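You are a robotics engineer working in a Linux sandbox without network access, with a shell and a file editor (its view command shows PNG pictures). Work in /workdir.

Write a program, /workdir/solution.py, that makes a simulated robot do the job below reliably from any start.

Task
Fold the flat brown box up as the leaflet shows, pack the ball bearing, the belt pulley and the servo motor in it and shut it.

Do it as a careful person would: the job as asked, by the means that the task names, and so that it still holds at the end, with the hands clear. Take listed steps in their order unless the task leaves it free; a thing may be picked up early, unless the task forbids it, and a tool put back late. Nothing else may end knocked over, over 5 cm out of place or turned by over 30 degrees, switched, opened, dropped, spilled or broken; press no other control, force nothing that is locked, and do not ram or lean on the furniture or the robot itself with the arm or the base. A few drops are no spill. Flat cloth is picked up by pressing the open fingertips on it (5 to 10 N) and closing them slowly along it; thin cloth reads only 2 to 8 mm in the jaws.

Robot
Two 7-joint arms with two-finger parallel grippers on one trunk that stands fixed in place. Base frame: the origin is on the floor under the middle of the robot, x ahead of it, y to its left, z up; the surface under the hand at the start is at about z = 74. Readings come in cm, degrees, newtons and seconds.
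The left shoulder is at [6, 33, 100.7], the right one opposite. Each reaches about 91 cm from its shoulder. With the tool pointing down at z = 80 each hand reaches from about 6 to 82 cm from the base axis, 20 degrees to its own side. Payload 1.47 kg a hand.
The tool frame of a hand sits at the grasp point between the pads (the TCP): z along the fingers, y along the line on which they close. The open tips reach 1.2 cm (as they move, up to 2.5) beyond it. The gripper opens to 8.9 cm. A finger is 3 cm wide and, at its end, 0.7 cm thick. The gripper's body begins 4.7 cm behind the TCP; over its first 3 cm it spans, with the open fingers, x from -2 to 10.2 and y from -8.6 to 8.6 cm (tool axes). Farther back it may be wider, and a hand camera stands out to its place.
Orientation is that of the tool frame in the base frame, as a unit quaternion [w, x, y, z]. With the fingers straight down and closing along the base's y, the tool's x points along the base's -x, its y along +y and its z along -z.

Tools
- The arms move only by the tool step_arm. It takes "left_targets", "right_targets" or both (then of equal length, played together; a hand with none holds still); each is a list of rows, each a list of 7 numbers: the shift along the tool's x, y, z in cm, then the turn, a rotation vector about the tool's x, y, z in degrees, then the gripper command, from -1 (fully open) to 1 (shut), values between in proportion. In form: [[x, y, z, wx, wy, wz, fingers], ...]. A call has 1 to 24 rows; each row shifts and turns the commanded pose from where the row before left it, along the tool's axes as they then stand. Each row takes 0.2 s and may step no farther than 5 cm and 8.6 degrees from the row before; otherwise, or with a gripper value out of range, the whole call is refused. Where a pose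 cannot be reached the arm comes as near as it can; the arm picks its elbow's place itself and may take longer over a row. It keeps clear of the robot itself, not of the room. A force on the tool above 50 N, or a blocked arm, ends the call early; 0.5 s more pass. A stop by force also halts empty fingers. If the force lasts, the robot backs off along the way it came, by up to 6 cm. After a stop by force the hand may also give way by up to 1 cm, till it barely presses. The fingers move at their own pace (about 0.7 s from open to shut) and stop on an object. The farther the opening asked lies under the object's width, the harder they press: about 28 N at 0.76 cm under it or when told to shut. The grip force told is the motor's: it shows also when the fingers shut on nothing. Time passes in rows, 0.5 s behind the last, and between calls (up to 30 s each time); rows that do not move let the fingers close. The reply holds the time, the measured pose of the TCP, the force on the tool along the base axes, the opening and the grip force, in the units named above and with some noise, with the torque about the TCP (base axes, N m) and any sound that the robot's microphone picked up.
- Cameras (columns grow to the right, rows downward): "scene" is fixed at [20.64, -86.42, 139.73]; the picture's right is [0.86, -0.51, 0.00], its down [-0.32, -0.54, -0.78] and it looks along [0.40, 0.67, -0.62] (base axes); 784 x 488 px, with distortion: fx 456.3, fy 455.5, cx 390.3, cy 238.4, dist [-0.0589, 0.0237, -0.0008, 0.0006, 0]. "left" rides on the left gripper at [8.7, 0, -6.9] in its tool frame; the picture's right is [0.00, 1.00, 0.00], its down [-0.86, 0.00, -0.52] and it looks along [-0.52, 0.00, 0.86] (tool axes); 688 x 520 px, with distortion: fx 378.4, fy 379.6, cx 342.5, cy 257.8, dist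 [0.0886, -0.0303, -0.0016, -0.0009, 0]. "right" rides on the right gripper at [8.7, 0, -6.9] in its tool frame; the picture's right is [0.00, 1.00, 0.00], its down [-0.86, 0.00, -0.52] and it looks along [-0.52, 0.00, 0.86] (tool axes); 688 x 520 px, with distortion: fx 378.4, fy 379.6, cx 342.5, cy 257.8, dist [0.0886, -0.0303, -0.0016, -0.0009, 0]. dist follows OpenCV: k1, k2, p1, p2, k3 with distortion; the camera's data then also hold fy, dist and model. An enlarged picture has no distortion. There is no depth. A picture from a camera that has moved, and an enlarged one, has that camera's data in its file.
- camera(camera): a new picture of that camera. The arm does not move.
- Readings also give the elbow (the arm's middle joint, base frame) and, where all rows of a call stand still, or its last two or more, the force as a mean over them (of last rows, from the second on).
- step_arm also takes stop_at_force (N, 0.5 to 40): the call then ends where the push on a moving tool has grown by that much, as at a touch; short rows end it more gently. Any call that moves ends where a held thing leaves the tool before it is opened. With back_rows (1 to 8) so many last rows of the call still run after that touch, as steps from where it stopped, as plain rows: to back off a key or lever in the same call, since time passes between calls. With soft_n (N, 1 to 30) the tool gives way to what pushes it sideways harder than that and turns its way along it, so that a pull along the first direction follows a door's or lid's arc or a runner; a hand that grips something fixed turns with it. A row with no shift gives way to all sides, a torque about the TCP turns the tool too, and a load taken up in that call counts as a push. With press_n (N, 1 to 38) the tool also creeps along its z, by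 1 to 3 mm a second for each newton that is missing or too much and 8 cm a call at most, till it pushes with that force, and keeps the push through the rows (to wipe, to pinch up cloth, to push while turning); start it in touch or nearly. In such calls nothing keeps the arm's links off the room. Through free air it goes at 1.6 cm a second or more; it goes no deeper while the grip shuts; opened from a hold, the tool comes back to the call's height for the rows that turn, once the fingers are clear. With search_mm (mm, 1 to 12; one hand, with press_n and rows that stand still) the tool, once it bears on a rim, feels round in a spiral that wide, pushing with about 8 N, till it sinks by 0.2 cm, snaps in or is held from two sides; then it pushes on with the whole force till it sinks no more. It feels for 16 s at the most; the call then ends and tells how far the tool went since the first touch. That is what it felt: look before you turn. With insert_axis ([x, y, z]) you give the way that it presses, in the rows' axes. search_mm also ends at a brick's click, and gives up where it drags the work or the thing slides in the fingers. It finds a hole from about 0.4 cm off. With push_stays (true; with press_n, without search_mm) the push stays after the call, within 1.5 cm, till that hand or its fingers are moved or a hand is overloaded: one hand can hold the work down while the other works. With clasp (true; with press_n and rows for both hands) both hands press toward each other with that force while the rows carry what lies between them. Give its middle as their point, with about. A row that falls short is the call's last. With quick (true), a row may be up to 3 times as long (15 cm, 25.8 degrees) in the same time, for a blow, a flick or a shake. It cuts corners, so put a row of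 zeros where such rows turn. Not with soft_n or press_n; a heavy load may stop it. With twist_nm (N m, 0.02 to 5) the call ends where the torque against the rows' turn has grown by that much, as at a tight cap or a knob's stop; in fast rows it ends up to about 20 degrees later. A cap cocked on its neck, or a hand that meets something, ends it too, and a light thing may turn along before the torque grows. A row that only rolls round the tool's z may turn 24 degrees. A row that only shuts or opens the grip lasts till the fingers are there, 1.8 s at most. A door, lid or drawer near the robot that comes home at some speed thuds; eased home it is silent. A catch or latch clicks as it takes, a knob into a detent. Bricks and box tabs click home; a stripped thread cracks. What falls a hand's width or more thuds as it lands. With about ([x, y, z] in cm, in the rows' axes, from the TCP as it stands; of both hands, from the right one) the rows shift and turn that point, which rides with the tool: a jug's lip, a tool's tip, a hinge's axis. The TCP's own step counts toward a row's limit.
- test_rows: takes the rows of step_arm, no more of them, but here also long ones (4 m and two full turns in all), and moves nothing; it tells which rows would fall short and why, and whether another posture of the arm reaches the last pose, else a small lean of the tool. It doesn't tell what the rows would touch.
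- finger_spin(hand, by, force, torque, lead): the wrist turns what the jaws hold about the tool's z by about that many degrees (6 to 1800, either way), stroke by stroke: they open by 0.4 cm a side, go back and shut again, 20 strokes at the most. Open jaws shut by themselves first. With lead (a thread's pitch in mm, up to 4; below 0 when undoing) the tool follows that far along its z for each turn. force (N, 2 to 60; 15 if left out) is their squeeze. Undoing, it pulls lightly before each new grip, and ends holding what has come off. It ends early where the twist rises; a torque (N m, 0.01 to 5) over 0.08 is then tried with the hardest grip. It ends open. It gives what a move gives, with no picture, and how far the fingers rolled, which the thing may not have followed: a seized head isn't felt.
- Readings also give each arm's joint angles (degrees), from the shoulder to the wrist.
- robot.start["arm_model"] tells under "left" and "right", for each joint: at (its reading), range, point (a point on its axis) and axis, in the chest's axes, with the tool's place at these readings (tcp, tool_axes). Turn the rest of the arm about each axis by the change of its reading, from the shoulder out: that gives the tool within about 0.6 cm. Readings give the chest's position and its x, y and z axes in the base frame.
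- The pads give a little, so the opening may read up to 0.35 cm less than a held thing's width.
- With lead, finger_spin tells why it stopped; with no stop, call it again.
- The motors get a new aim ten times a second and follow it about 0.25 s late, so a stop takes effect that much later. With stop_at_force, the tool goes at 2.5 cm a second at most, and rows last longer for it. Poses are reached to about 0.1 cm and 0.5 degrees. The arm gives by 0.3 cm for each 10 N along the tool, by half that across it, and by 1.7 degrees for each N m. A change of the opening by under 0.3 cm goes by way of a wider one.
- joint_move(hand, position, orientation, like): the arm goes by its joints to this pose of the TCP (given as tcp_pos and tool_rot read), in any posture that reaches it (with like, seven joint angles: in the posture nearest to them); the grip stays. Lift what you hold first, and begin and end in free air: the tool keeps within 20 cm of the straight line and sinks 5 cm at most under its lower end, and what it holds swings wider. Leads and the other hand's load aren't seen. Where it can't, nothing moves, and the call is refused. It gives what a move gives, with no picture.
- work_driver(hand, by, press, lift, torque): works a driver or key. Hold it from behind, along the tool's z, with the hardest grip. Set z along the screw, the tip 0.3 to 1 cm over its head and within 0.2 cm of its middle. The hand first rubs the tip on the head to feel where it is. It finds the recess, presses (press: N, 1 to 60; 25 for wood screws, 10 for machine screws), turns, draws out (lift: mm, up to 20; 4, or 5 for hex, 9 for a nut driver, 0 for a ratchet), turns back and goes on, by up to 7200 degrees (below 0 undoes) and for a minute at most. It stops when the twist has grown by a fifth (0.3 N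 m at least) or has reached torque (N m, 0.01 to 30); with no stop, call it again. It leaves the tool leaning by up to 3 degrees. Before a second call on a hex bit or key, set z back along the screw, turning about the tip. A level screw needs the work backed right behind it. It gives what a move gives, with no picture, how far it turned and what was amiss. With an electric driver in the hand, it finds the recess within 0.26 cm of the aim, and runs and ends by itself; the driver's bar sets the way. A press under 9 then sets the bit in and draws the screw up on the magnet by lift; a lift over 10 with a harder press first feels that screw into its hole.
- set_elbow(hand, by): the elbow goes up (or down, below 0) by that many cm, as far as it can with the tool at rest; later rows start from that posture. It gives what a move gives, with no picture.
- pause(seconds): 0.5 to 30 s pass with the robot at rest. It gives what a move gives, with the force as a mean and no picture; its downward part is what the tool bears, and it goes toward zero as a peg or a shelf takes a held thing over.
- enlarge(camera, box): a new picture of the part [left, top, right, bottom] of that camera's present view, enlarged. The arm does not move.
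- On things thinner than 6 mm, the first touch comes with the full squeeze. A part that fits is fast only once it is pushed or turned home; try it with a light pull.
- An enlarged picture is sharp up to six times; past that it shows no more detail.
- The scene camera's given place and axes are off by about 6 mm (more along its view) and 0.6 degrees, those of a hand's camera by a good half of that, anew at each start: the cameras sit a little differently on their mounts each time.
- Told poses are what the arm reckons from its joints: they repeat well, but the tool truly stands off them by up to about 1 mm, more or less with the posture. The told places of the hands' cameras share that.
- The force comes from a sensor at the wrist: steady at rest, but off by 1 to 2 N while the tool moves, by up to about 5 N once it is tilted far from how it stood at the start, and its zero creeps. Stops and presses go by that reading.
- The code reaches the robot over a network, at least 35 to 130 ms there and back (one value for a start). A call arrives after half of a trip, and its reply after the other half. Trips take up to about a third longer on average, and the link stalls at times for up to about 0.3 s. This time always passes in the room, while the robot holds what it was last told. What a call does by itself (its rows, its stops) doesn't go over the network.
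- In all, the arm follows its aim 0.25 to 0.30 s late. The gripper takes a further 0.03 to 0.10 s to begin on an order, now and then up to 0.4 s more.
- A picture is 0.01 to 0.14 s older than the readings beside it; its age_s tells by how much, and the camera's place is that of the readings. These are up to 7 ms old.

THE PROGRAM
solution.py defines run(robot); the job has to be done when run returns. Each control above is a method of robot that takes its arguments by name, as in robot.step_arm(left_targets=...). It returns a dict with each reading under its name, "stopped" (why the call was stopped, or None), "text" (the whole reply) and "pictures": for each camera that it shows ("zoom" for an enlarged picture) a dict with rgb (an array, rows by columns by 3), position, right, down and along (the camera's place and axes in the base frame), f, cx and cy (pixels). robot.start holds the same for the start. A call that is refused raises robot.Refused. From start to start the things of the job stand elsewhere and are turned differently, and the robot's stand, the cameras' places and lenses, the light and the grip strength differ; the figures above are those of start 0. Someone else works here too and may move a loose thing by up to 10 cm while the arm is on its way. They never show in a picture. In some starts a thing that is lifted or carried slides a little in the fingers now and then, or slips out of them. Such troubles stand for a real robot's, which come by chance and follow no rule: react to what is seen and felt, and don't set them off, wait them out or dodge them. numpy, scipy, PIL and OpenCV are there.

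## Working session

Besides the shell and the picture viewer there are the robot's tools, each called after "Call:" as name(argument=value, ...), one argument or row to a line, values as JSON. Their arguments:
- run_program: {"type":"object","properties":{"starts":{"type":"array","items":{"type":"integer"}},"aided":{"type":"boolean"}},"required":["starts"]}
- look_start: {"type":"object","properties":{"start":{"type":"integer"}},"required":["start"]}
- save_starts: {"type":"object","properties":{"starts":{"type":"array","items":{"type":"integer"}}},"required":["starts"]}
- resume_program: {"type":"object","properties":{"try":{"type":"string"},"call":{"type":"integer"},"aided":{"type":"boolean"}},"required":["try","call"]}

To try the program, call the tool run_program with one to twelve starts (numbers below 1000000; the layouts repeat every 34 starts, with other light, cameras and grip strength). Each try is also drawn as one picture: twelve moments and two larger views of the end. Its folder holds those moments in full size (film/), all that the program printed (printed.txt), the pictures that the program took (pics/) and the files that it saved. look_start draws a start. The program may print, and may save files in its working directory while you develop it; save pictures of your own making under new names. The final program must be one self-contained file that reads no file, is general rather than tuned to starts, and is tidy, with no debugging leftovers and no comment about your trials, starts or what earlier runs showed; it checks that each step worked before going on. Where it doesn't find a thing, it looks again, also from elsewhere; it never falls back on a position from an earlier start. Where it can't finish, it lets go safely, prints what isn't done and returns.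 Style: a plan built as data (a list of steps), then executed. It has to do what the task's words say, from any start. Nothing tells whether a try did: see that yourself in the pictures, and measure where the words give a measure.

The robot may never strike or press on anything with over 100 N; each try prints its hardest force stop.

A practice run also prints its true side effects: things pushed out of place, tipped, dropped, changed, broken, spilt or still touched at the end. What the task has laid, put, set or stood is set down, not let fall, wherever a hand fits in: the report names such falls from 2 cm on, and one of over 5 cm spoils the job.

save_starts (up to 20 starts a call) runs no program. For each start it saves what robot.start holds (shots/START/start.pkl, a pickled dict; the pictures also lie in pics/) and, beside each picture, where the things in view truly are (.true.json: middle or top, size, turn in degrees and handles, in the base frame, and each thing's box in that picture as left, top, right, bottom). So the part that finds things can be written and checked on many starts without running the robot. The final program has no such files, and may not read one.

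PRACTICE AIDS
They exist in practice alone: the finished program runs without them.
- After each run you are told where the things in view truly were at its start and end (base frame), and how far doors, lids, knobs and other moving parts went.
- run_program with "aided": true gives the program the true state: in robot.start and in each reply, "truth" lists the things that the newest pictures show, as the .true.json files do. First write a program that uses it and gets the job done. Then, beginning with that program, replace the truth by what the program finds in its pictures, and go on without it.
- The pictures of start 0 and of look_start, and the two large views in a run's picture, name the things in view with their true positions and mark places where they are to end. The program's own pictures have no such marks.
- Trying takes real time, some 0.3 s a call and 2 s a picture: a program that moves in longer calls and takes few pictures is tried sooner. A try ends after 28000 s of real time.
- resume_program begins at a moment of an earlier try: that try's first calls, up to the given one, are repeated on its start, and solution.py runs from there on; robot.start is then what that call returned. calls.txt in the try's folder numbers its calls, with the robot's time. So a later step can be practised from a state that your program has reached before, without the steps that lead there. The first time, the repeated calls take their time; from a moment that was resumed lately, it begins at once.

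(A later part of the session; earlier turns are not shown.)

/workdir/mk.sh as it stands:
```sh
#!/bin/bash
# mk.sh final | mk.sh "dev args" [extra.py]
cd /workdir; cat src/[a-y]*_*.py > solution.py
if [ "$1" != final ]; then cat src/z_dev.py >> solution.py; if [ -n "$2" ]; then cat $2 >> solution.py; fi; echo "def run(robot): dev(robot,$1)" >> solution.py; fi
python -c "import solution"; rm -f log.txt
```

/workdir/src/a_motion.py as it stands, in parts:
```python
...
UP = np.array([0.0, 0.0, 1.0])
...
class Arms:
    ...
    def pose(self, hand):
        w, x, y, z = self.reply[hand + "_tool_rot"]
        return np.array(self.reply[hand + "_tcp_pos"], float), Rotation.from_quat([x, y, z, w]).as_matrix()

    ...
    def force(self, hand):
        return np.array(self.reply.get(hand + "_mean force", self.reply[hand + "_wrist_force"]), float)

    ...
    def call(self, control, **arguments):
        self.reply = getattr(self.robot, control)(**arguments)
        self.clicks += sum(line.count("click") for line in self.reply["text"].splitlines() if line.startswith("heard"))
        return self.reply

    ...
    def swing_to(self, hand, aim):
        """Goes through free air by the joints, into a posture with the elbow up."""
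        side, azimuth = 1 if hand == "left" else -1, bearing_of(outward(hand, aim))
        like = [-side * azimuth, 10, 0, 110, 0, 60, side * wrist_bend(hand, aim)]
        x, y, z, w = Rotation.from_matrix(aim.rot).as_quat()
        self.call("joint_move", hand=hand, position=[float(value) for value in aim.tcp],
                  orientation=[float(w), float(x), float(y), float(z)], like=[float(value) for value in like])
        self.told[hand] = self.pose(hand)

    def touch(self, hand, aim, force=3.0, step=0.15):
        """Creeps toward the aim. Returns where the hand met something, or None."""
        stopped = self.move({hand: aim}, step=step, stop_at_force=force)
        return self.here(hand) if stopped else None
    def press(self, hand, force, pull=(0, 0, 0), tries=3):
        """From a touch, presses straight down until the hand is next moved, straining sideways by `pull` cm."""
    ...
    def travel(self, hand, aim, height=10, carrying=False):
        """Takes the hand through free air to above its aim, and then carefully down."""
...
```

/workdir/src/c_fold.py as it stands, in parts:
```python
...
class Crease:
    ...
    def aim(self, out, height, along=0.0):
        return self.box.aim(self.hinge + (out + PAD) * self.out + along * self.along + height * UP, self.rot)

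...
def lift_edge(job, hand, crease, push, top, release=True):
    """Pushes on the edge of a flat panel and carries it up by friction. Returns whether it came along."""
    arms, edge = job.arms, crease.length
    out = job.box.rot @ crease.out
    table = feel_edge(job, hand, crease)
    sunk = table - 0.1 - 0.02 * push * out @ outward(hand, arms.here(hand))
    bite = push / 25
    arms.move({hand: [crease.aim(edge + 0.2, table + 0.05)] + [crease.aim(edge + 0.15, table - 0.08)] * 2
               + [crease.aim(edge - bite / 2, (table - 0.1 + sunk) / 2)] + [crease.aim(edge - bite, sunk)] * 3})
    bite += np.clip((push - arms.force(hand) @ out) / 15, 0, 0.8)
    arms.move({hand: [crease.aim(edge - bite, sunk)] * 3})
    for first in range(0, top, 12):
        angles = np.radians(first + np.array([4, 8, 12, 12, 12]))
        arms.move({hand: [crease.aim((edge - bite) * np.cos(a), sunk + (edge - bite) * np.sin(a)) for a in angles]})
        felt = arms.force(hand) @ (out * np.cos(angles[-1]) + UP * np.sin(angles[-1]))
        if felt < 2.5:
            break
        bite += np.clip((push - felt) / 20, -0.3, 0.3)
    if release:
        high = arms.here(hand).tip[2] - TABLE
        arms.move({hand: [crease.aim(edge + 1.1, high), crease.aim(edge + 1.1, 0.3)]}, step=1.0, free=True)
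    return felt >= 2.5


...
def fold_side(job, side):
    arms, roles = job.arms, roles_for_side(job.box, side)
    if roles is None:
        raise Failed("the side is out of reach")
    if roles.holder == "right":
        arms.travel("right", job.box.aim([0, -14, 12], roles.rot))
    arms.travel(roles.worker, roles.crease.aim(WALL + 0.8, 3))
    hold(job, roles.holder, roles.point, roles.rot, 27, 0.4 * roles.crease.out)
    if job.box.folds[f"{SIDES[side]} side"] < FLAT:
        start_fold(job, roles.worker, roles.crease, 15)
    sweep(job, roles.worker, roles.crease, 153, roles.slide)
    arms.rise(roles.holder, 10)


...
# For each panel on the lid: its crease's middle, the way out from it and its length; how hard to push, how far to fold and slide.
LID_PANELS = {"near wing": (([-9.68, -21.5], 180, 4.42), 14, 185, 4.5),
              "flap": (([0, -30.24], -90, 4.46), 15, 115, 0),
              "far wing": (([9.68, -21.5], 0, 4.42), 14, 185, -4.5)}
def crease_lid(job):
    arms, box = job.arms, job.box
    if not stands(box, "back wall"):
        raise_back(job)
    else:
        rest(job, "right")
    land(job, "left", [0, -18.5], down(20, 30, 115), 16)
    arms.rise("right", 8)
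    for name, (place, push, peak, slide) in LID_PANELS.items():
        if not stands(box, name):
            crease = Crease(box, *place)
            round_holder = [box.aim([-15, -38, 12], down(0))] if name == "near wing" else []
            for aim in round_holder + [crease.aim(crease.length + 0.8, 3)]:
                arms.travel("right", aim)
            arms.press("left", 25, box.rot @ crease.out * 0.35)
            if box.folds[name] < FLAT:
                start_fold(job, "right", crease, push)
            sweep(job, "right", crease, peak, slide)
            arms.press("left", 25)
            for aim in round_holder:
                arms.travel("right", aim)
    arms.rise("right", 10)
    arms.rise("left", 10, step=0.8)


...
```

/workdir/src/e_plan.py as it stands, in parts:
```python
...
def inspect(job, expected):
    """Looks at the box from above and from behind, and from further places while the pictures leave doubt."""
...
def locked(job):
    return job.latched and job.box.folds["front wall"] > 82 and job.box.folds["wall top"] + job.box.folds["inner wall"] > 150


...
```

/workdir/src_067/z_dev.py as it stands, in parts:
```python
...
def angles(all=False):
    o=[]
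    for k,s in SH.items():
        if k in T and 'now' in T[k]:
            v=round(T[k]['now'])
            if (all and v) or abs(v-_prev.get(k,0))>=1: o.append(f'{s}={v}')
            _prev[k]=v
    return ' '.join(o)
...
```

```bash
cd /workdir; f(){ awk -v a=$2 -v b=$3 '$1+0>=a && $1+0<=b' runs/$1/log.txt | cut -c1-170 | sed 's/ q\[[^]]*\]//'; echo; }; f 074_start30 50 59; f 074_start30 79 87;  f 074_start30 106 115; f 074_start1 57 67; f 074_start1 85 94; f 074_start1 113 132; tail -12 runs/074_start15/log.txt | cut -c1-200
```

```text
 50 mv L[-17.73 0.04 3.01] R[1.09 -2.61 0.35]F[5.2 -1.1 27.3] 
 51 touch L[-17.78 -0.04 0.66] 
 52 touch L[-17.88 -0.02 0.04] 
 53 mv L[-17.78 0.05 0.13] 
 54 touch L[-16.67 -0.02 0.12] 
 55 mv L[-16.62 0.05 0.04]F[-12.3 1.1 3.7] 
 56 mv L[-16.60 0.05 0.05]F[-18.7 1.6 7.2] 
 57 mv L[-16.60 0.05 0.60]F[-14.4 0.6 -0.5] Sn=6
 58 mv L[-16.22 0.04 1.34]F[-16.8 1.0 -0.4] box[0.5 -0.1 0.1]-0/0 Sn=14
 59 mv L[-16.04 0.03 1.43] box[1.0 -0.1 0.1]-1/0 Sn=0 STOP stopped in row 3 (right hand): the force on the tool passed its limit at 50 N (the readings are from after the

 79 touch L[-17.62 -0.02 0.60] 
 80 touch L[-17.87 -0.04 0.03] 
 81 mv L[-17.64 -0.01 0.11] 
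 82 touch L[-16.95 0.07 0.17] 
 83 mv L[-16.93 -0.05 0.01]F[-10.7 0.6 4.1] 
 84 mv L[-16.92 -0.05 0.02]F[-17.8 1.3 7.7] 
 85 mv L[-16.86 -0.08 0.62]F[-13.2 0.0 -0.7] Sn=6
 86 mv L[-16.72 -0.02 1.24]F[-16.9 0.4 -0.3] Sn=13
 87 mv L[-16.18 -0.04 1.75] box[0.4 -0.0 0.1]-0/0 Sn=0 STOP stopped in row 3 (right hand): the force on the tool passed its limit at 50 N (the readings are from after the

106 mv L[-17.83 0.02 3.04] 
107 touch L[-17.66 -0.06 0.60] R[1.01 -2.46 0.34]F[4.5 -0.6 28.1] box[-0.1 -0.0 0.1]0/0 
108 touch L[-17.80 -0.02 0.01] 
109 mv L[-17.72 0.06 0.07] 
110 touch L[-17.02 0.06 0.15] 
111 mv L[-16.98 0.01 0.04]F[-11.1 1.3 4.7] 
112 mv L[-16.97 0.01 0.05]F[-15.5 1.5 7.3] 
113 mv L[-16.91 -0.02 0.55]F[-12.8 1.0 -0.3] Sn=6
114 mv L[-16.63 -0.05 1.34]F[-15.5 1.6 -0.1] box[0.2 -0.0 0.1]0/0 Sn=14
115 mv L[-16.15 -0.10 2.13]F[-18.2 2.1 1.4] R[1.13 -2.45 0.47]F[3.5 -3.8 33.9] box[0.4 0.0 0.1]-1/0 Sn=3 STOP stopped in row 5 (right hand): the force on the tool passed 

 57 mv R[-18.11 -0.08 0.23] 
 58 mv R[-17.73 -0.00 2.99] 
 59 touch R[-17.88 0.00 0.61] 
 60 touch R[-17.82 -0.00 0.02] 
 61 mv R[-17.70 0.04 0.07] 
 62 touch R[-16.62 0.04 0.15] 
 63 mv R[-16.52 -0.06 0.04]F[-9.2 1.2 2.6] 
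 64 mv R[-16.49 -0.06 0.06]F[-18.6 0.5 8.0] 
 65 mv R[-16.43 -0.05 0.58]F[-15.2 0.7 0.3] Sn=6
 66 mv L[1.23 2.51 0.32]F[6.6 -0.9 25.7] R[-16.17 -0.09 1.25]F[-17.6 -0.6 0.5] box[0.6 0.3 0.1]-0/0 Sn=13
 67 mv L[1.38 2.50 0.49]F[-1.1 1.0 2.6] R[-15.77 -0.12 1.64] box[1.1 0.3 0.1]1/0 Sn=0 STOP stopped in row 4 (left hand): the force on the tool passed its limit at 50 N (t

 85 mv R[-17.82 -0.02 3.05] 
 86 touch L[1.11 2.54 0.29]F[2.4 1.6 27.6] R[-17.69 0.06 0.53] 
 87 touch R[-17.72 0.02 0.02] 
 88 mv R[-17.82 -0.03 0.09] 
 89 touch R[-16.97 -0.06 0.14]F[-1.4 -0.8 0.5] box[0.1 0.1 0.1]-0/0 Sn=1
 90 mv R[-16.88 0.03 0.02]F[-8.9 -0.9 3.6] Sn=0
 91 mv R[-16.87 0.04 0.03]F[-15.0 -0.5 7.0] box[0.1 0.2 0.1]-0/0 
 92 mv R[-16.80 0.01 0.65]F[-13.7 -0.0 0.1] Sn=7
 93 mv R[-16.58 -0.01 1.38]F[-15.5 -0.1 0.0] box[0.2 0.2 0.1]-0/0 Sn=15
 94 mv R[-16.13 0.00 1.82] box[0.4 0.2 0.1]-0/0 Sn=2 STOP stopped in row 4 (left hand): the force on the tool passed its limit at 50 N (the readings are from after the 

113 touch R[-17.79 0.05 0.55] 
114 touch R[-17.77 0.09 0.01] 
115 mv R[-17.78 -0.01 0.11] 
116 touch R[-16.98 -0.02 0.10] 
117 mv R[-16.91 -0.03 0.02]F[-7.4 -0.5 1.2] 
118 mv R[-16.88 -0.05 0.03]F[-16.1 0.5 6.1] 
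119 mv R[-16.82 -0.05 0.61]F[-14.5 -0.8 0.1] Sn=9
120 mv R[-16.59 -0.06 1.38]F[-15.5 -0.7 0.3] box[0.1 0.1 0.1]0/0 Sn=17
121 mv L[1.22 2.54 0.30]F[5.4 -0.5 25.8] R[-16.14 -0.09 2.21]F[-17.7 -0.5 3.6] box[0.3 0.2 0.1]0/0 Sn=26
122 mv R[-15.42 -0.09 3.28]F[-18.5 -1.9 9.4] Sn=41
123 mv R[-18.04 0.02 0.30] Sn=16
124 mv R[-8.24 -4.99 2.58]F[-8.5 1.6 10.7] Sn=143 Efn=-17 Ebn=-17
125 mv R[-13.91 -5.03 10.65] Sn=72 Efn=-5 Ebn=-5
126 press L[1.18 2.49 0.34]F[-0.2 3.0 8.1] box[0.3 0.1 0.1]0/0 
127 mv L[0.93 2.51 9.63] box[0.2 0.1 0.1]0/0 
128 mv L[0.79 2.91 16.28] w8.88 
129 jm L[-7.77 54.12 24.03] w8.88 
130 mv R[-13.98 -5.05 16.27] w8.88 
131 jm R[-3.64 -2.61 35.36] w8.88 

 50 touch R[0.07 -10.99 1.30] 
 51 touch R[0.07 -10.96 0.93] 
 52 press R[0.07 -10.95 0.91]F[1.5 -0.4 7.9] 
 53 press R[-0.26 8.89 0.88]F[-0.4 -3.1 7.4] box[1.5 12.5 0.1]-4/0 
 54 mv R[-0.31 9.13 10.56] 
 55 mv R[-0.66 -2.68 16.20] w8.88 box[1.6 0.5 0.1]-4/0 
Giving up: it found no way there; nothing moved
 56 mv R[-0.67 -2.69 16.20] w8.88 
 57 mv L[4.35 46.17 23.98] w8.88 
 58 mv L[-4.73 50.49 29.99] w8.88 R[-10.64 -2.33 22.21] w8.88 
Not done: draw the blank within reach; fold up the near side; slide the blank to the work place; fold up the far side; turn the ears in; lift the front; roll the front wall over the ears and lock it; 
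END  {'ball bearing': '[-5.8 33.9 0.9]', 'belt pulley': '[8.9 31.3 0.9]', 'servo motor': '[18.1 29.2 0.9]'}
```

```bash
cd /workdir; python - <<'E'
p='src/c_fold.py'; s=open(p).read()
s=s.replace('bite += np.clip((push - arms.force(hand) @ out) / 15, 0, 0.8)','bite += np.clip((push - arms.force(hand) @ out) / 20, 0, 0.6)')
s=s.replace('''        felt = arms.force(hand) @ (out * np.cos(angles[-1]) + UP * np.sin(angles[-1]))
        if felt < 2.5:
            break
        bite += np.clip((push - felt) / 20, -0.3, 0.3)
''','''        felt = arms.force(hand) @ (out * np.cos(angles[-1]) + UP * np.sin(angles[-1]))
        if felt < 2.5:
            break
        bite += np.clip((push - np.linalg.norm(arms.force(hand))) / 20, -0.3, 0.3) - 0.08
''')
s=s.replace('roles.rot, 27, 0.4 * roles.crease.out)','roles.rot, 31, 0.5 * roles.crease.out)').replace('roles.crease, 15)','roles.crease, 14)')
s=s.replace('arms.press("left", 25, box.rot @ crease.out * 0.35)','arms.press("left", 28, box.rot @ crease.out * 0.45)').replace('arms.press("left", 25)','arms.press("left", 28)')
s=s.replace('4.42), 14, 185','4.42), 13, 185').replace('4.46), 15, 115','4.46), 15, 115')
open(p,'w').write(s)
p='src/a_motion.py'; s=open(p).read()
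s=s.replace('''        """Goes through free air by the joints, into a posture with the elbow up."""''','''        """Goes through free air by the joints, into a posture with the elbow up; by rows where the joints find no way."""''')
s=s.replace('''        self.call("joint_move", hand=hand, position=[float(value) for value in aim.tcp],
                  orientation=[float(w), float(x), float(y), float(z)], like=[float(value) for value in like])
        self.told[hand] = self.pose(hand)
''','''        try:
            self.call("joint_move", hand=hand, position=[float(value) for value in aim.tcp],
                      orientation=[float(w), float(x), float(y), float(z)], like=[float(value) for value in like])
            self.told[hand] = self.pose(hand)
        except self.robot.Refused:
            self.travel(hand, aim)
''')
open(p,'w').write(s)
p='src/e_plan.py'; s=open(p).read()
s=s.replace(' and job.box.folds["wall top"] + job.box.folds["inner wall"] > 150','')
open(p,'w').write(s)
E
grep -n "^== 4" -B4 runs/074_start30/log.txt runs/074_start1/log.txt | cut -c1-140;  awk '/^== 11/{p=1} /^== 12/{p=0} p' runs/074_start3/log.txt | cut -c1-150 | grep "F\[" | head -60
```

```text
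runs/074_start30/log.txt-29- 27 jm R[-1.62 -4.16 35.44] q[22,-3,5,104,-10,62,30] w8.88 
runs/074_start30/log.txt-30- 29 jm R[6.91 -20.17 35.47] q[5,-13,0,114,-2,58,5] w8.88 
runs/074_start30/log.txt-31-see 2 1.00 d[ 0.02 -0.07]  0.14 
runs/074_start30/log.txt-32-== 3 draw the blank within reach 58.0
runs/074_start30/log.txt:33:== 4 fold up the near side 58.0
--
runs/074_start1/log.txt-38- 36 jm R[-3.53 -2.90 35.41] q[3,-19,1,120,-1,59,4] w8.88 
runs/074_start1/log.txt-39- 38 jm R[-4.75 -20.63 35.41] q[-20,-14,-1,115,8,60,-24] w8.88 
runs/074_start1/log.txt-40-see 2 0.99 d[-0.06 -0.19]  0.07 
runs/074_start1/log.txt-41-== 3 draw the blank within reach 74.4
runs/074_start1/log.txt:42:== 4 fold up the near side 74.4
221 press R[-0.04 -27.04 0.37]F[2.7 -2.2 19.1] 
226 touch L[0.07 10.47 0.17]F[0.7 1.6 0.4] 
227 mv L[-0.05 10.46 0.04]F[-0.7 5.0 3.7] box[0.1 0.1 0.1]0/0 
228 mv L[-0.04 10.45 0.04]F[-2.3 7.3 5.0] 
229 mv L[-0.09 10.07 3.40]F[0.1 5.5 0.4] box[0.1 -0.1 2.0]0/10 LID=4
230 mv L[-0.06 9.17 6.77]F[-1.5 9.6 2.6] box[0.1 -0.5 3.8]0/20 LID=8
231 mv L[0.15 7.47 10.18]F[-1.6 13.5 6.1] box[0.2 -1.4 5.6]0/32 Sf=89 Sn=88 LID=9
232 mv L[0.36 3.58 13.47]F[1.9 7.2 7.2] R[-0.13 -27.37 0.38]F[1.6 -6.4 20.2] box[0.5 -3.4 6.8]-1/51 Sf=88 WT=80 IW=99 LID=0
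233 mv L[0.29 -1.18 16.27]F[0.3 5.4 12.2] box[0.5 -5.8 8.2]-1/69 
234 mv L[0.22 -6.48 17.43]F[0.4 1.6 13.1] box[0.5 -8.5 8.8]-1/87 Sf=89 Sn=89
239 press R[-0.13 -27.28 0.50]F[-1.5 -2.9 7.0] 
245 press L[-0.04 -18.51 0.44]F[3.9 -2.0 23.0] 
251 mv R[-15.42 -21.51 0.10]F[-7.2 1.8 0.4] Wn=1
252 mv R[-15.41 -21.50 0.02]F[-16.1 2.1 5.0] Wn=0
253 mv R[-15.31 -21.56 0.53]F[-12.9 2.5 -0.8] Wn=7
254 mv R[-15.16 -21.58 1.17]F[-14.1 1.6 -0.7] Wn=15
255 mv L[0.18 -18.50 0.46]F[6.6 -2.5 24.0] R[-14.85 -21.63 1.72]F[-17.8 -0.5 1.9] box[0.6 -1.3 4.2]-1/28 Wn=22
256 mv R[-14.49 -21.65 2.42]F[-21.5 0.0 7.3] box[0.6 -1.2 4.3]-1/28 Wn=32
258 mv R[-7.67 -26.04 0.63]F[-10.1 -1.9 25.4] box[0.6 -1.2 4.3]0/28 Wn=172
260 press L[0.19 -18.50 0.45]F[2.2 -1.3 25.3] 
265 press L[0.18 -18.50 0.44]F[0.5 4.7 26.6] 
270 touch R[-0.01 -36.49 0.17]F[0.9 -1.3 0.6] 
271 mv R[0.06 -36.47 0.04]F[-0.3 -8.2 3.5] 
272 mv R[0.06 -36.47 0.05]F[0.3 -13.6 2.8] 
273 mv R[0.05 -36.43 0.59]F[1.6 -14.4 0.1] FL=8
274 mv R[0.07 -36.24 1.34]F[1.0 -16.8 0.9] FL=17
275 mv R[0.05 -35.97 2.10]F[-0.3 -16.9 4.1] FL=28
276 mv R[0.06 -35.51 2.86]F[-1.4 -15.5 7.7] FL=39
278 mv R[0.10 -30.84 3.37]F[0.3 -3.1 3.2] FL=111
280 press L[0.19 -18.50 0.45]F[2.5 -1.8 23.6] 
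283 press L[0.19 -18.50 0.44]F[-2.1 1.7 25.8] 
288 touch R[16.23 -21.58 0.13]F[2.2 -0.3 0.4] 
289 mv R[16.25 -21.48 0.06]F[9.8 1.2 1.7] 
290 mv R[16.23 -21.49 0.15]F[14.6 1.0 0.4] Wf=2
291 mv R[16.13 -21.51 0.82]F[14.3 0.6 -0.6] box[0.5 -1.2 4.2]-1/28 Wf=10
292 mv R[15.88 -21.55 1.62]F[14.6 0.6 -0.0] Wf=21
293 mv R[15.53 -21.55 2.38]F[13.9 0.5 2.9] Wf=32
294 mv R[15.08 -21.54 3.01]F[13.3 0.6 5.6] Wf=41
296 mv R[8.63 -25.93 0.70]F[-2.5 0.6 11.6] Wf=172
298 press L[0.13 -18.53 0.44]F[0.9 -0.3 24.4] 
299 mv L[0.12 -18.53 0.45]F[2.5 -3.1 22.8] R[13.92 -26.04 19.69] 
300 press L[0.15 -18.54 0.48]F[-0.1 0.4 8.9] 
```

```bash
cd /workdir; ./mk.sh "4,4,(51,-17),1,(0.05,0.07,-0.56,0.20,-0.05,-0.02)"
```

```text
(no output)
```

Call:
resume_program(
  try="074_start30",
  call=29,
  aided=true,
)

```text
start 30: the program ran to its end; ended at 129 s after 31 calls; force stops 0; side effects: none; picture: runs/075_start30/film.png
truly, at the start (base frame, cm): flat brown box middle [59.0, -8.6, 74.1], turned 152.0 degrees; ball bearing middle [50.8, 26.8, 74.9], turned 87.0 degrees; flat brown box inside top [58.9, -8.8, 74.3], turned 152.0 degrees; belt pulley middle [64.0, 18.9, 74.9], turned 65.0 degrees; servo motor middle [74.2, 10.8, 74.9], turned -25.0 degrees; flat brown box right back ear middle [42.4, -12.6, 74.1], turned to 0.0 degrees (shut 90.0, open 0.0); flat brown box right side middle [47.6, -2.7, 74.1], turned to 0.0 degrees (shut 90.0, open 0.0); flat brown box back wall middle [53.7, -18.6, 74.1], turned to -0.0 degrees (shut 90.0, open 0.0); flat brown box right lid wing middle [38.1, -23.0, 74.1], turned to 0.0 degrees (shut 90.0, open 0.0); flat brown box lid middle [48.7, -28.2, 74.1], turned to 0.0 degrees (shut 90.0, open 0.0); flat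 brown box right front ear middle [52.9, 7.3, 74.1], turned to -0.0 degrees (shut 90.0, open 0.0); flat brown box front wall middle [64.3, 1.4, 74.1], turned to -0.0 degrees (shut 90.0, open 0.0); flat brown box left back ear middle [65.1, -24.5, 74.1], turned to 0.0 degrees (shut 90.0, open 0.0); flat brown box wall top middle [65.6, 4.0, 74.1], turned to -0.0 degrees (shut 90.0, open 0.0); flat brown box left side middle [70.3, -14.6, 74.1], turned to 0.0 degrees (shut 90.0, open 0.0); flat brown box lid flap middle [43.9, -37.4, 74.1], turned to 0.0 degrees (shut 90.0, open 0.0)
truly, at the end (base frame, cm): flat brown box middle [58.9, -8.6, 74.1], turned 152.0 degrees; ball bearing middle [50.8, 26.8, 74.9], turned 87.0 degrees; flat brown box inside top [58.9, -8.8, 74.3], turned 152.0 degrees; belt pulley middle [64.0, 18.9, 74.9], turned 65.0 degrees; servo motor middle [72.3, 22.9, 74.9], turned -26.0 degrees; flat brown box right front ear middle [54.2, 6.6, 76.6], turned to -7.8 degrees (shut 90.0, open 0.0); flat brown box left lid wing middle [58.9, -34.0, 74.2], turned to 0.0 degrees (shut 90.0, open 0.0); flat brown box lid middle [48.7, -28.2, 74.2], turned to -0.0 degrees (shut 90.0, open 0.0); flat brown box right side middle [49.3, -3.5, 76.7], turned to 73.4 degrees (shut 90.0, open 0.0); flat brown box left back ear middle [65.0, -24.5, 74.2], turned to 0.1 degrees (shut 90.0, open 0.0); flat brown box back wall middle [53.7, -18.6, 74.2], turned to 0.0 degrees (shut 90.0, open 0.0); flat brown box lid flap middle [43.8, -37.4, 74.1], turned to 0.0 degrees (shut 90.0, open 0.0); flat brown box inner wall middle [67.0, 6.7, 74.2], turned to -0.0 degrees (shut 90.0, open 0.0); flat brown box right back ear middle [43.7, -13.3, 76.6], turned to -7.6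 degrees (shut 90.0, open 0.0); flat brown box wall top middle [65.6, 4.1, 74.2], turned to -0.0 degrees (shut 90.0, open 0.0); flat brown box front wall middle [64.2, 1.4, 74.2], turned to 0.0 degrees (shut 90.0, open 0.0)
truly, parts that move: flat brown box right back ear turns from 90 (shut) to 0 (open) degrees: 0 at the start, -21.1 to 0.1 on the way, -7.6 at the end; flat brown box right side turns from 90 (shut) to 0 (open) degrees: 0 at the start, 0 to 144.9 on the way, 73.4 at the end; flat brown box back wall turns from 90 (shut) to 0 (open) degrees: -0 at the start, -0 to 0.1 on the way, 0 at the end; flat brown box right lid wing turns from 90 (shut) to 0 (open) degrees: 0 at the start, 0 to 0 on the way, 0 at the end; flat brown box lid turns from 90 (shut) to 0 (open) degrees: 0 at the start, -0.1 to 0 on the way, -0 at the end; flat brown box right front ear turns from 90 (shut) to 0 (open) degrees: -0 at the start, -21.1 to -0 on the way, -7.8 at the end; flat brown box front wall turns from 90 (shut) to 0 (open) degrees: -0 at the start, -0 to -0 on the way, 0 at the end; flat brown box left back ear turns from 90 (shut) to 0 (open) degrees: 0 at the start, 0 to 0.1 on the way, 0.1 at the end
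```

```bash
cd /workdir; ./lg | sed 's/ q\[[^]]*\]//' | grep -v jm | cut -c1-170
```

```text
/workdir/runs/075_start30/
== 4 fold up the near side 58.0
  1 mv R[-0.09 -13.98 11.97] box[0.0 0.0 0.1]0/0 
  8 press R[1.00 -2.55 0.32]F[5.4 1.0 29.9] 
 14 mv L[-16.93 0.01 0.01]F[-10.8 1.0 4.1] 
 15 mv L[-16.92 0.01 0.01]F[-13.2 1.6 5.4] 
 16 mv L[-16.87 -0.01 0.55]F[-10.9 -0.2 -1.1] Sn=6
 17 mv L[-16.74 -0.00 1.38]F[-13.9 0.8 -1.3] Sn=14
 18 mv L[-16.37 -0.01 2.41]F[-16.9 1.5 2.6] Sn=26
 19 mv L[-15.53 -0.01 3.65]F[-13.1 2.1 5.9] Sn=43
 20 mv L[-18.02 0.01 0.20] Sn=17
 21 mv L[-8.32 4.76 2.59]F[-12.2 -1.4 10.7] Sn=145 Efn=-21 Ebn=-21
 22 mv L[-14.06 4.90 10.68] Sn=74 Efn=-8 Ebn=-8
 23 press R[0.90 -2.56 0.37]F[-1.8 -2.7 7.5] box[-0.1 -0.0 0.1]0/0 Sn=73
 25 mv L[-13.89 4.96 16.28] w8.88 
see 2 0.99 d[ 0.06  0.00]  0.27 
The box is folded, packed and shut.
END Sn=73 Efn=-8 Ebn=-8 {'ball bearing': '[-23.8 27.5 0.9]', 'belt pulley': '[-8.4 26.7 0.9]', 'servo motor': '[-3.0 34.1 0.9]'}
```

```bash
cd /workdir; cat > dev/x.py <<'E'
_run0=_run
def _run(robot):
    inspect(JOB,{}); _run0(robot)
E
./mk.sh "4,5,(51,-17),1,(0.13,0.19,-0.23,-0.11,-0.10,-0.04)" dev/x.py; tail -5 runs/074_start15/calls.txt
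```

```text
54 112.9 s step_arm
55 114.7 s step_arm
56 116.3 s step_arm
57 117.7 s step_arm
58 119.1 s step_arm
```

Call:
resume_program(
  try="074_start15",
  call=54,
  aided=true,
)

```text
start 15: the program ran to its end; ended at 210 s after 45 calls; force stops 0; side effects: none; picture: runs/076_start15/film.png
truly, at the start (base frame, cm): flat brown box middle [55.0, -31.3, 74.1], turned -165.0 degrees; ball bearing middle [41.4, 2.2, 74.9], turned 178.0 degrees; flat brown box inside top [55.0, -31.4, 74.3], turned -165.0 degrees; belt pulley middle [56.1, 2.6, 74.9], turned -135.0 degrees; servo motor middle [50.6, -4.6, 74.9], turned 169.0 degrees; flat brown box right side middle [42.6, -34.5, 74.1], turned to 0.0 degrees (shut 90.0, open 0.0); flat brown box inner wall middle [50.6, -14.6, 74.1], turned to -0.0 degrees (shut 90.0, open 0.0); flat brown box right back ear middle [45.5, -45.4, 74.1], turned to 0.0 degrees (shut 90.0, open 0.0); flat brown box right front ear middle [39.7, -23.7, 74.1], turned to -0.0 degrees (shut 90.0, open 0.0); flat brown box wall top middle [51.3, -17.4, 74.1], turned to -0.0 degrees (shut 90.0, open 0.0); flat brown box front wall middle [52.1, -20.3, 74.1], turned to -0.0 degrees (shut 90.0, open 0.0); flat brown box back wall middle [57.9, -42.2, 74.1], turned to -0.0 degrees (shut 90.0, open 0.0); blue plug middle [57.6, 37.6, 74.7], turned -93.0 degrees; flat brown box left front ear middle [64.5, -17.1, 74.1], turned to -0.0 degrees (shut 90.0, open 0.0); flat brown box right lid wing middle [49.4, -56.0, 74.1], turned to 0.0 degrees (shut 90.0, open 0.0); flat brown box lid middle [60.7, -52.6, 74.1], turned to 0.0 degrees (shut 90.0, open 0.0)
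truly, at the end (base frame, cm): flat brown box middle [51.1, -16.8, 74.1], turned -180.0 degrees; ball bearing middle [41.0, 13.4, 74.9], turned 179.0 degrees; flat brown box inside top [51.1, -17.0, 74.3], turned -180.0 degrees; belt pulley middle [56.0, 13.6, 74.9], turned -135.0 degrees; servo motor middle [65.4, 13.3, 74.9], turned 169.0 degrees; blue plug middle [57.6, 37.6, 74.7], turned -93.0 degrees; flat brown box right back ear middle [39.8, -28.0, 76.6], turned to -8.2 degrees (shut 90.0, open 0.0); flat brown box inner wall middle [51.0, 0.5, 74.2], turned to 0.0 degrees (shut 90.0, open 0.0); flat brown box lid middle [51.1, -38.9, 74.2], turned to -0.0 degrees (shut 90.0, open 0.0); flat brown box right lid wing middle [39.3, -39.3, 74.2], turned to 0.0 degrees (shut 90.0, open 0.0); flat brown box back wall middle [51.1, -28.1, 74.2], turned to 0.0 degrees (shut 90.0, open 0.0); flat brown box lid flap middle [51.1, -49.3, 74.1], turned to 0.0 degrees (shut 90.0, open 0.0); flat brown box wall top middle [51.0, -2.5, 74.2], turned to 0.0 degrees (shut 90.0, open 0.0); flat brown box right front ear middle [39.8, -5.6, 76.6], turned to -8.2 degrees (shut 90.0, open 0.0); flat brown box left lid wing middle [62.8, -39.2, 74.2], turned to 0.1 degrees (shut 90.0, open 0.0); flat brown box right side middle [40.2, -16.8, 76.7], turned to 73.7 degrees (shut 90.0, open 0.0)
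truly, parts that move: flat brown box right side turns from 90 (shut) to 0 (open) degrees: 0 at the start, 0 to 145.3 on the way, 73.7 at the end; flat brown box inner wall turns from 90 (shut) to 0 (open) degrees: -0 at the start, -0 to -0 on the way, 0 at the end; flat brown box right back ear turns from 90 (shut) to 0 (open) degrees: 0 at the start, -22.1 to 0.1 on the way, -8.2 at the end; flat brown box right front ear turns from 90 (shut) to 0 (open) degrees: -0 at the start, -22.1 to -0 on the way, -8.2 at the end; flat brown box wall top turns from 90 (shut) to 0 (open) degrees: -0 at the start, -0 to -0 on the way, 0 at the end; flat brown box front wall turns from 90 (shut) to 0 (open) degrees: -0 at the start, -0 to -0 on the way, 0 at the end; flat brown box back wall turns from 90 (shut) to 0 (open) degrees: -0 at the start, -0 to 0.1 on the way, 0 at the end; flat brown box left front ear turns from 90 (shut) to 0 (open) degrees: -0 at the start, -0 to -0 on the way, -0 at the end
```

```bash
cd /workdir; d=$(ls -d runs/*/ | tail -1); head -8 $d/log.txt | cut -c1-170; ./lg | sed -n '6,$p' | sed 's/ q\[[^]]*\]//' | grep -v jm | cut -c1-170; grep -n jm runs/074_start15/log.txt | tail -3 | cut -c1-140
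```

```text
  1 mv R[-2.02 -3.37 16.18] w8.88 box[0.0 0.0 0.1]0/0 
  2 jm R[-3.89 -2.21 35.42] q[18,-21,-1,122,-7,60,20] w8.88 
  4 jm R[-7.25 -19.88 35.41] q[-10,-23,-1,123,4,60,-12] w8.88 
see 2 1.00 d[-0.09 -0.04]  0.26 
== 4 fold up the near side 121.1
  6 mv R[-16.95 -1.69 12.04] box[0.1 0.0 0.1]-0/0 
  7 mv R[-17.89 -0.10 10.03] 
  8 touch R[-17.74 -0.01 2.97] 
== 4 fold up the near side 121.1
  6 mv R[-16.95 -1.69 12.04] box[0.1 0.0 0.1]-0/0 
 11 touch L[1.07 2.50 0.46]F[-1.0 1.2 1.4] 
 12 press L[1.03 2.50 0.33]F[5.0 -0.6 29.0] 
 17 touch R[-16.86 -0.04 0.20]F[-0.3 -0.5 1.7] 
 18 mv R[-16.88 -0.02 -0.00]F[-7.3 0.6 3.9] 
 19 mv R[-16.87 -0.01 0.01]F[-12.8 -0.5 7.5] 
 20 mv R[-16.81 0.01 0.63]F[-11.2 1.2 -0.4] Sn=6
 21 mv R[-16.67 -0.02 1.34]F[-13.2 1.6 0.4] Sn=14
 22 mv R[-16.34 -0.02 2.29]F[-16.6 0.8 3.0] Sn=25
 23 mv R[-15.68 -0.04 3.35]F[-17.9 -0.1 8.8] Sn=39
 24 mv R[-18.00 0.03 0.21] Sn=15
 25 mv R[-8.17 -4.96 2.55]F[-11.1 1.5 12.6] box[0.2 0.0 0.1]-0/0 Sn=145 Efn=-22 Ebn=-22
 26 mv R[-13.90 -5.06 10.73] Sn=74 Efn=-8 Ebn=-8
 27 press L[1.00 2.50 0.39]F[-2.0 3.1 7.4] box[0.1 0.0 0.1]-0/0 
 31 mv R[-13.88 -5.07 16.26] w8.88 
see 2 0.99 d[-0.16 -0.10]  0.40 
== 5 slide the blank to the work place 190.0
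 36 mv R[-10.22 -2.99 10.05] w5.00 box[0.2 0.1 0.1]-0/0 
 38 mv R[-10.29 -2.94 3.45] w0.28/21N box[0.1 0.2 0.1]-0/0 Sn=86
 39 mv R[-12.35 1.43 3.50]F[0.2 -1.2 3.5] w0.28/21N box[-1.5 2.5 0.1]-11/0 
 40 mv R[-10.31 -2.96 12.60] w4.00 box[0.1 0.2 0.1]0/0 Sn=74
see 2 0.99 d[-0.20 -0.06]  0.14 
The box is folded, packed and shut.
END Sn=74 Efn=-8 Ebn=-8 {'ball bearing': '[-10.1 30.2 0.9]', 'belt pulley': '[4.9 30.4 0.9]', 'servo motor': '[14.3 30.1 0.9]'}
46: 44 jm L[4.19 58.22 23.98] q[9,-17,1,130,0,66,10] w8.88 
47: 45 jm R[-4.06 -2.12 35.40] q[-2,-21,0,121,1,59,-2] w8.88 
48: 47 jm R[-8.20 -17.41 35.38] q[-24,-14,0,115,9,61,-28] w8.88 
```

```bash
cd /workdir; ./mk.sh "0,99,None,3"
```

```text
(no output)
```

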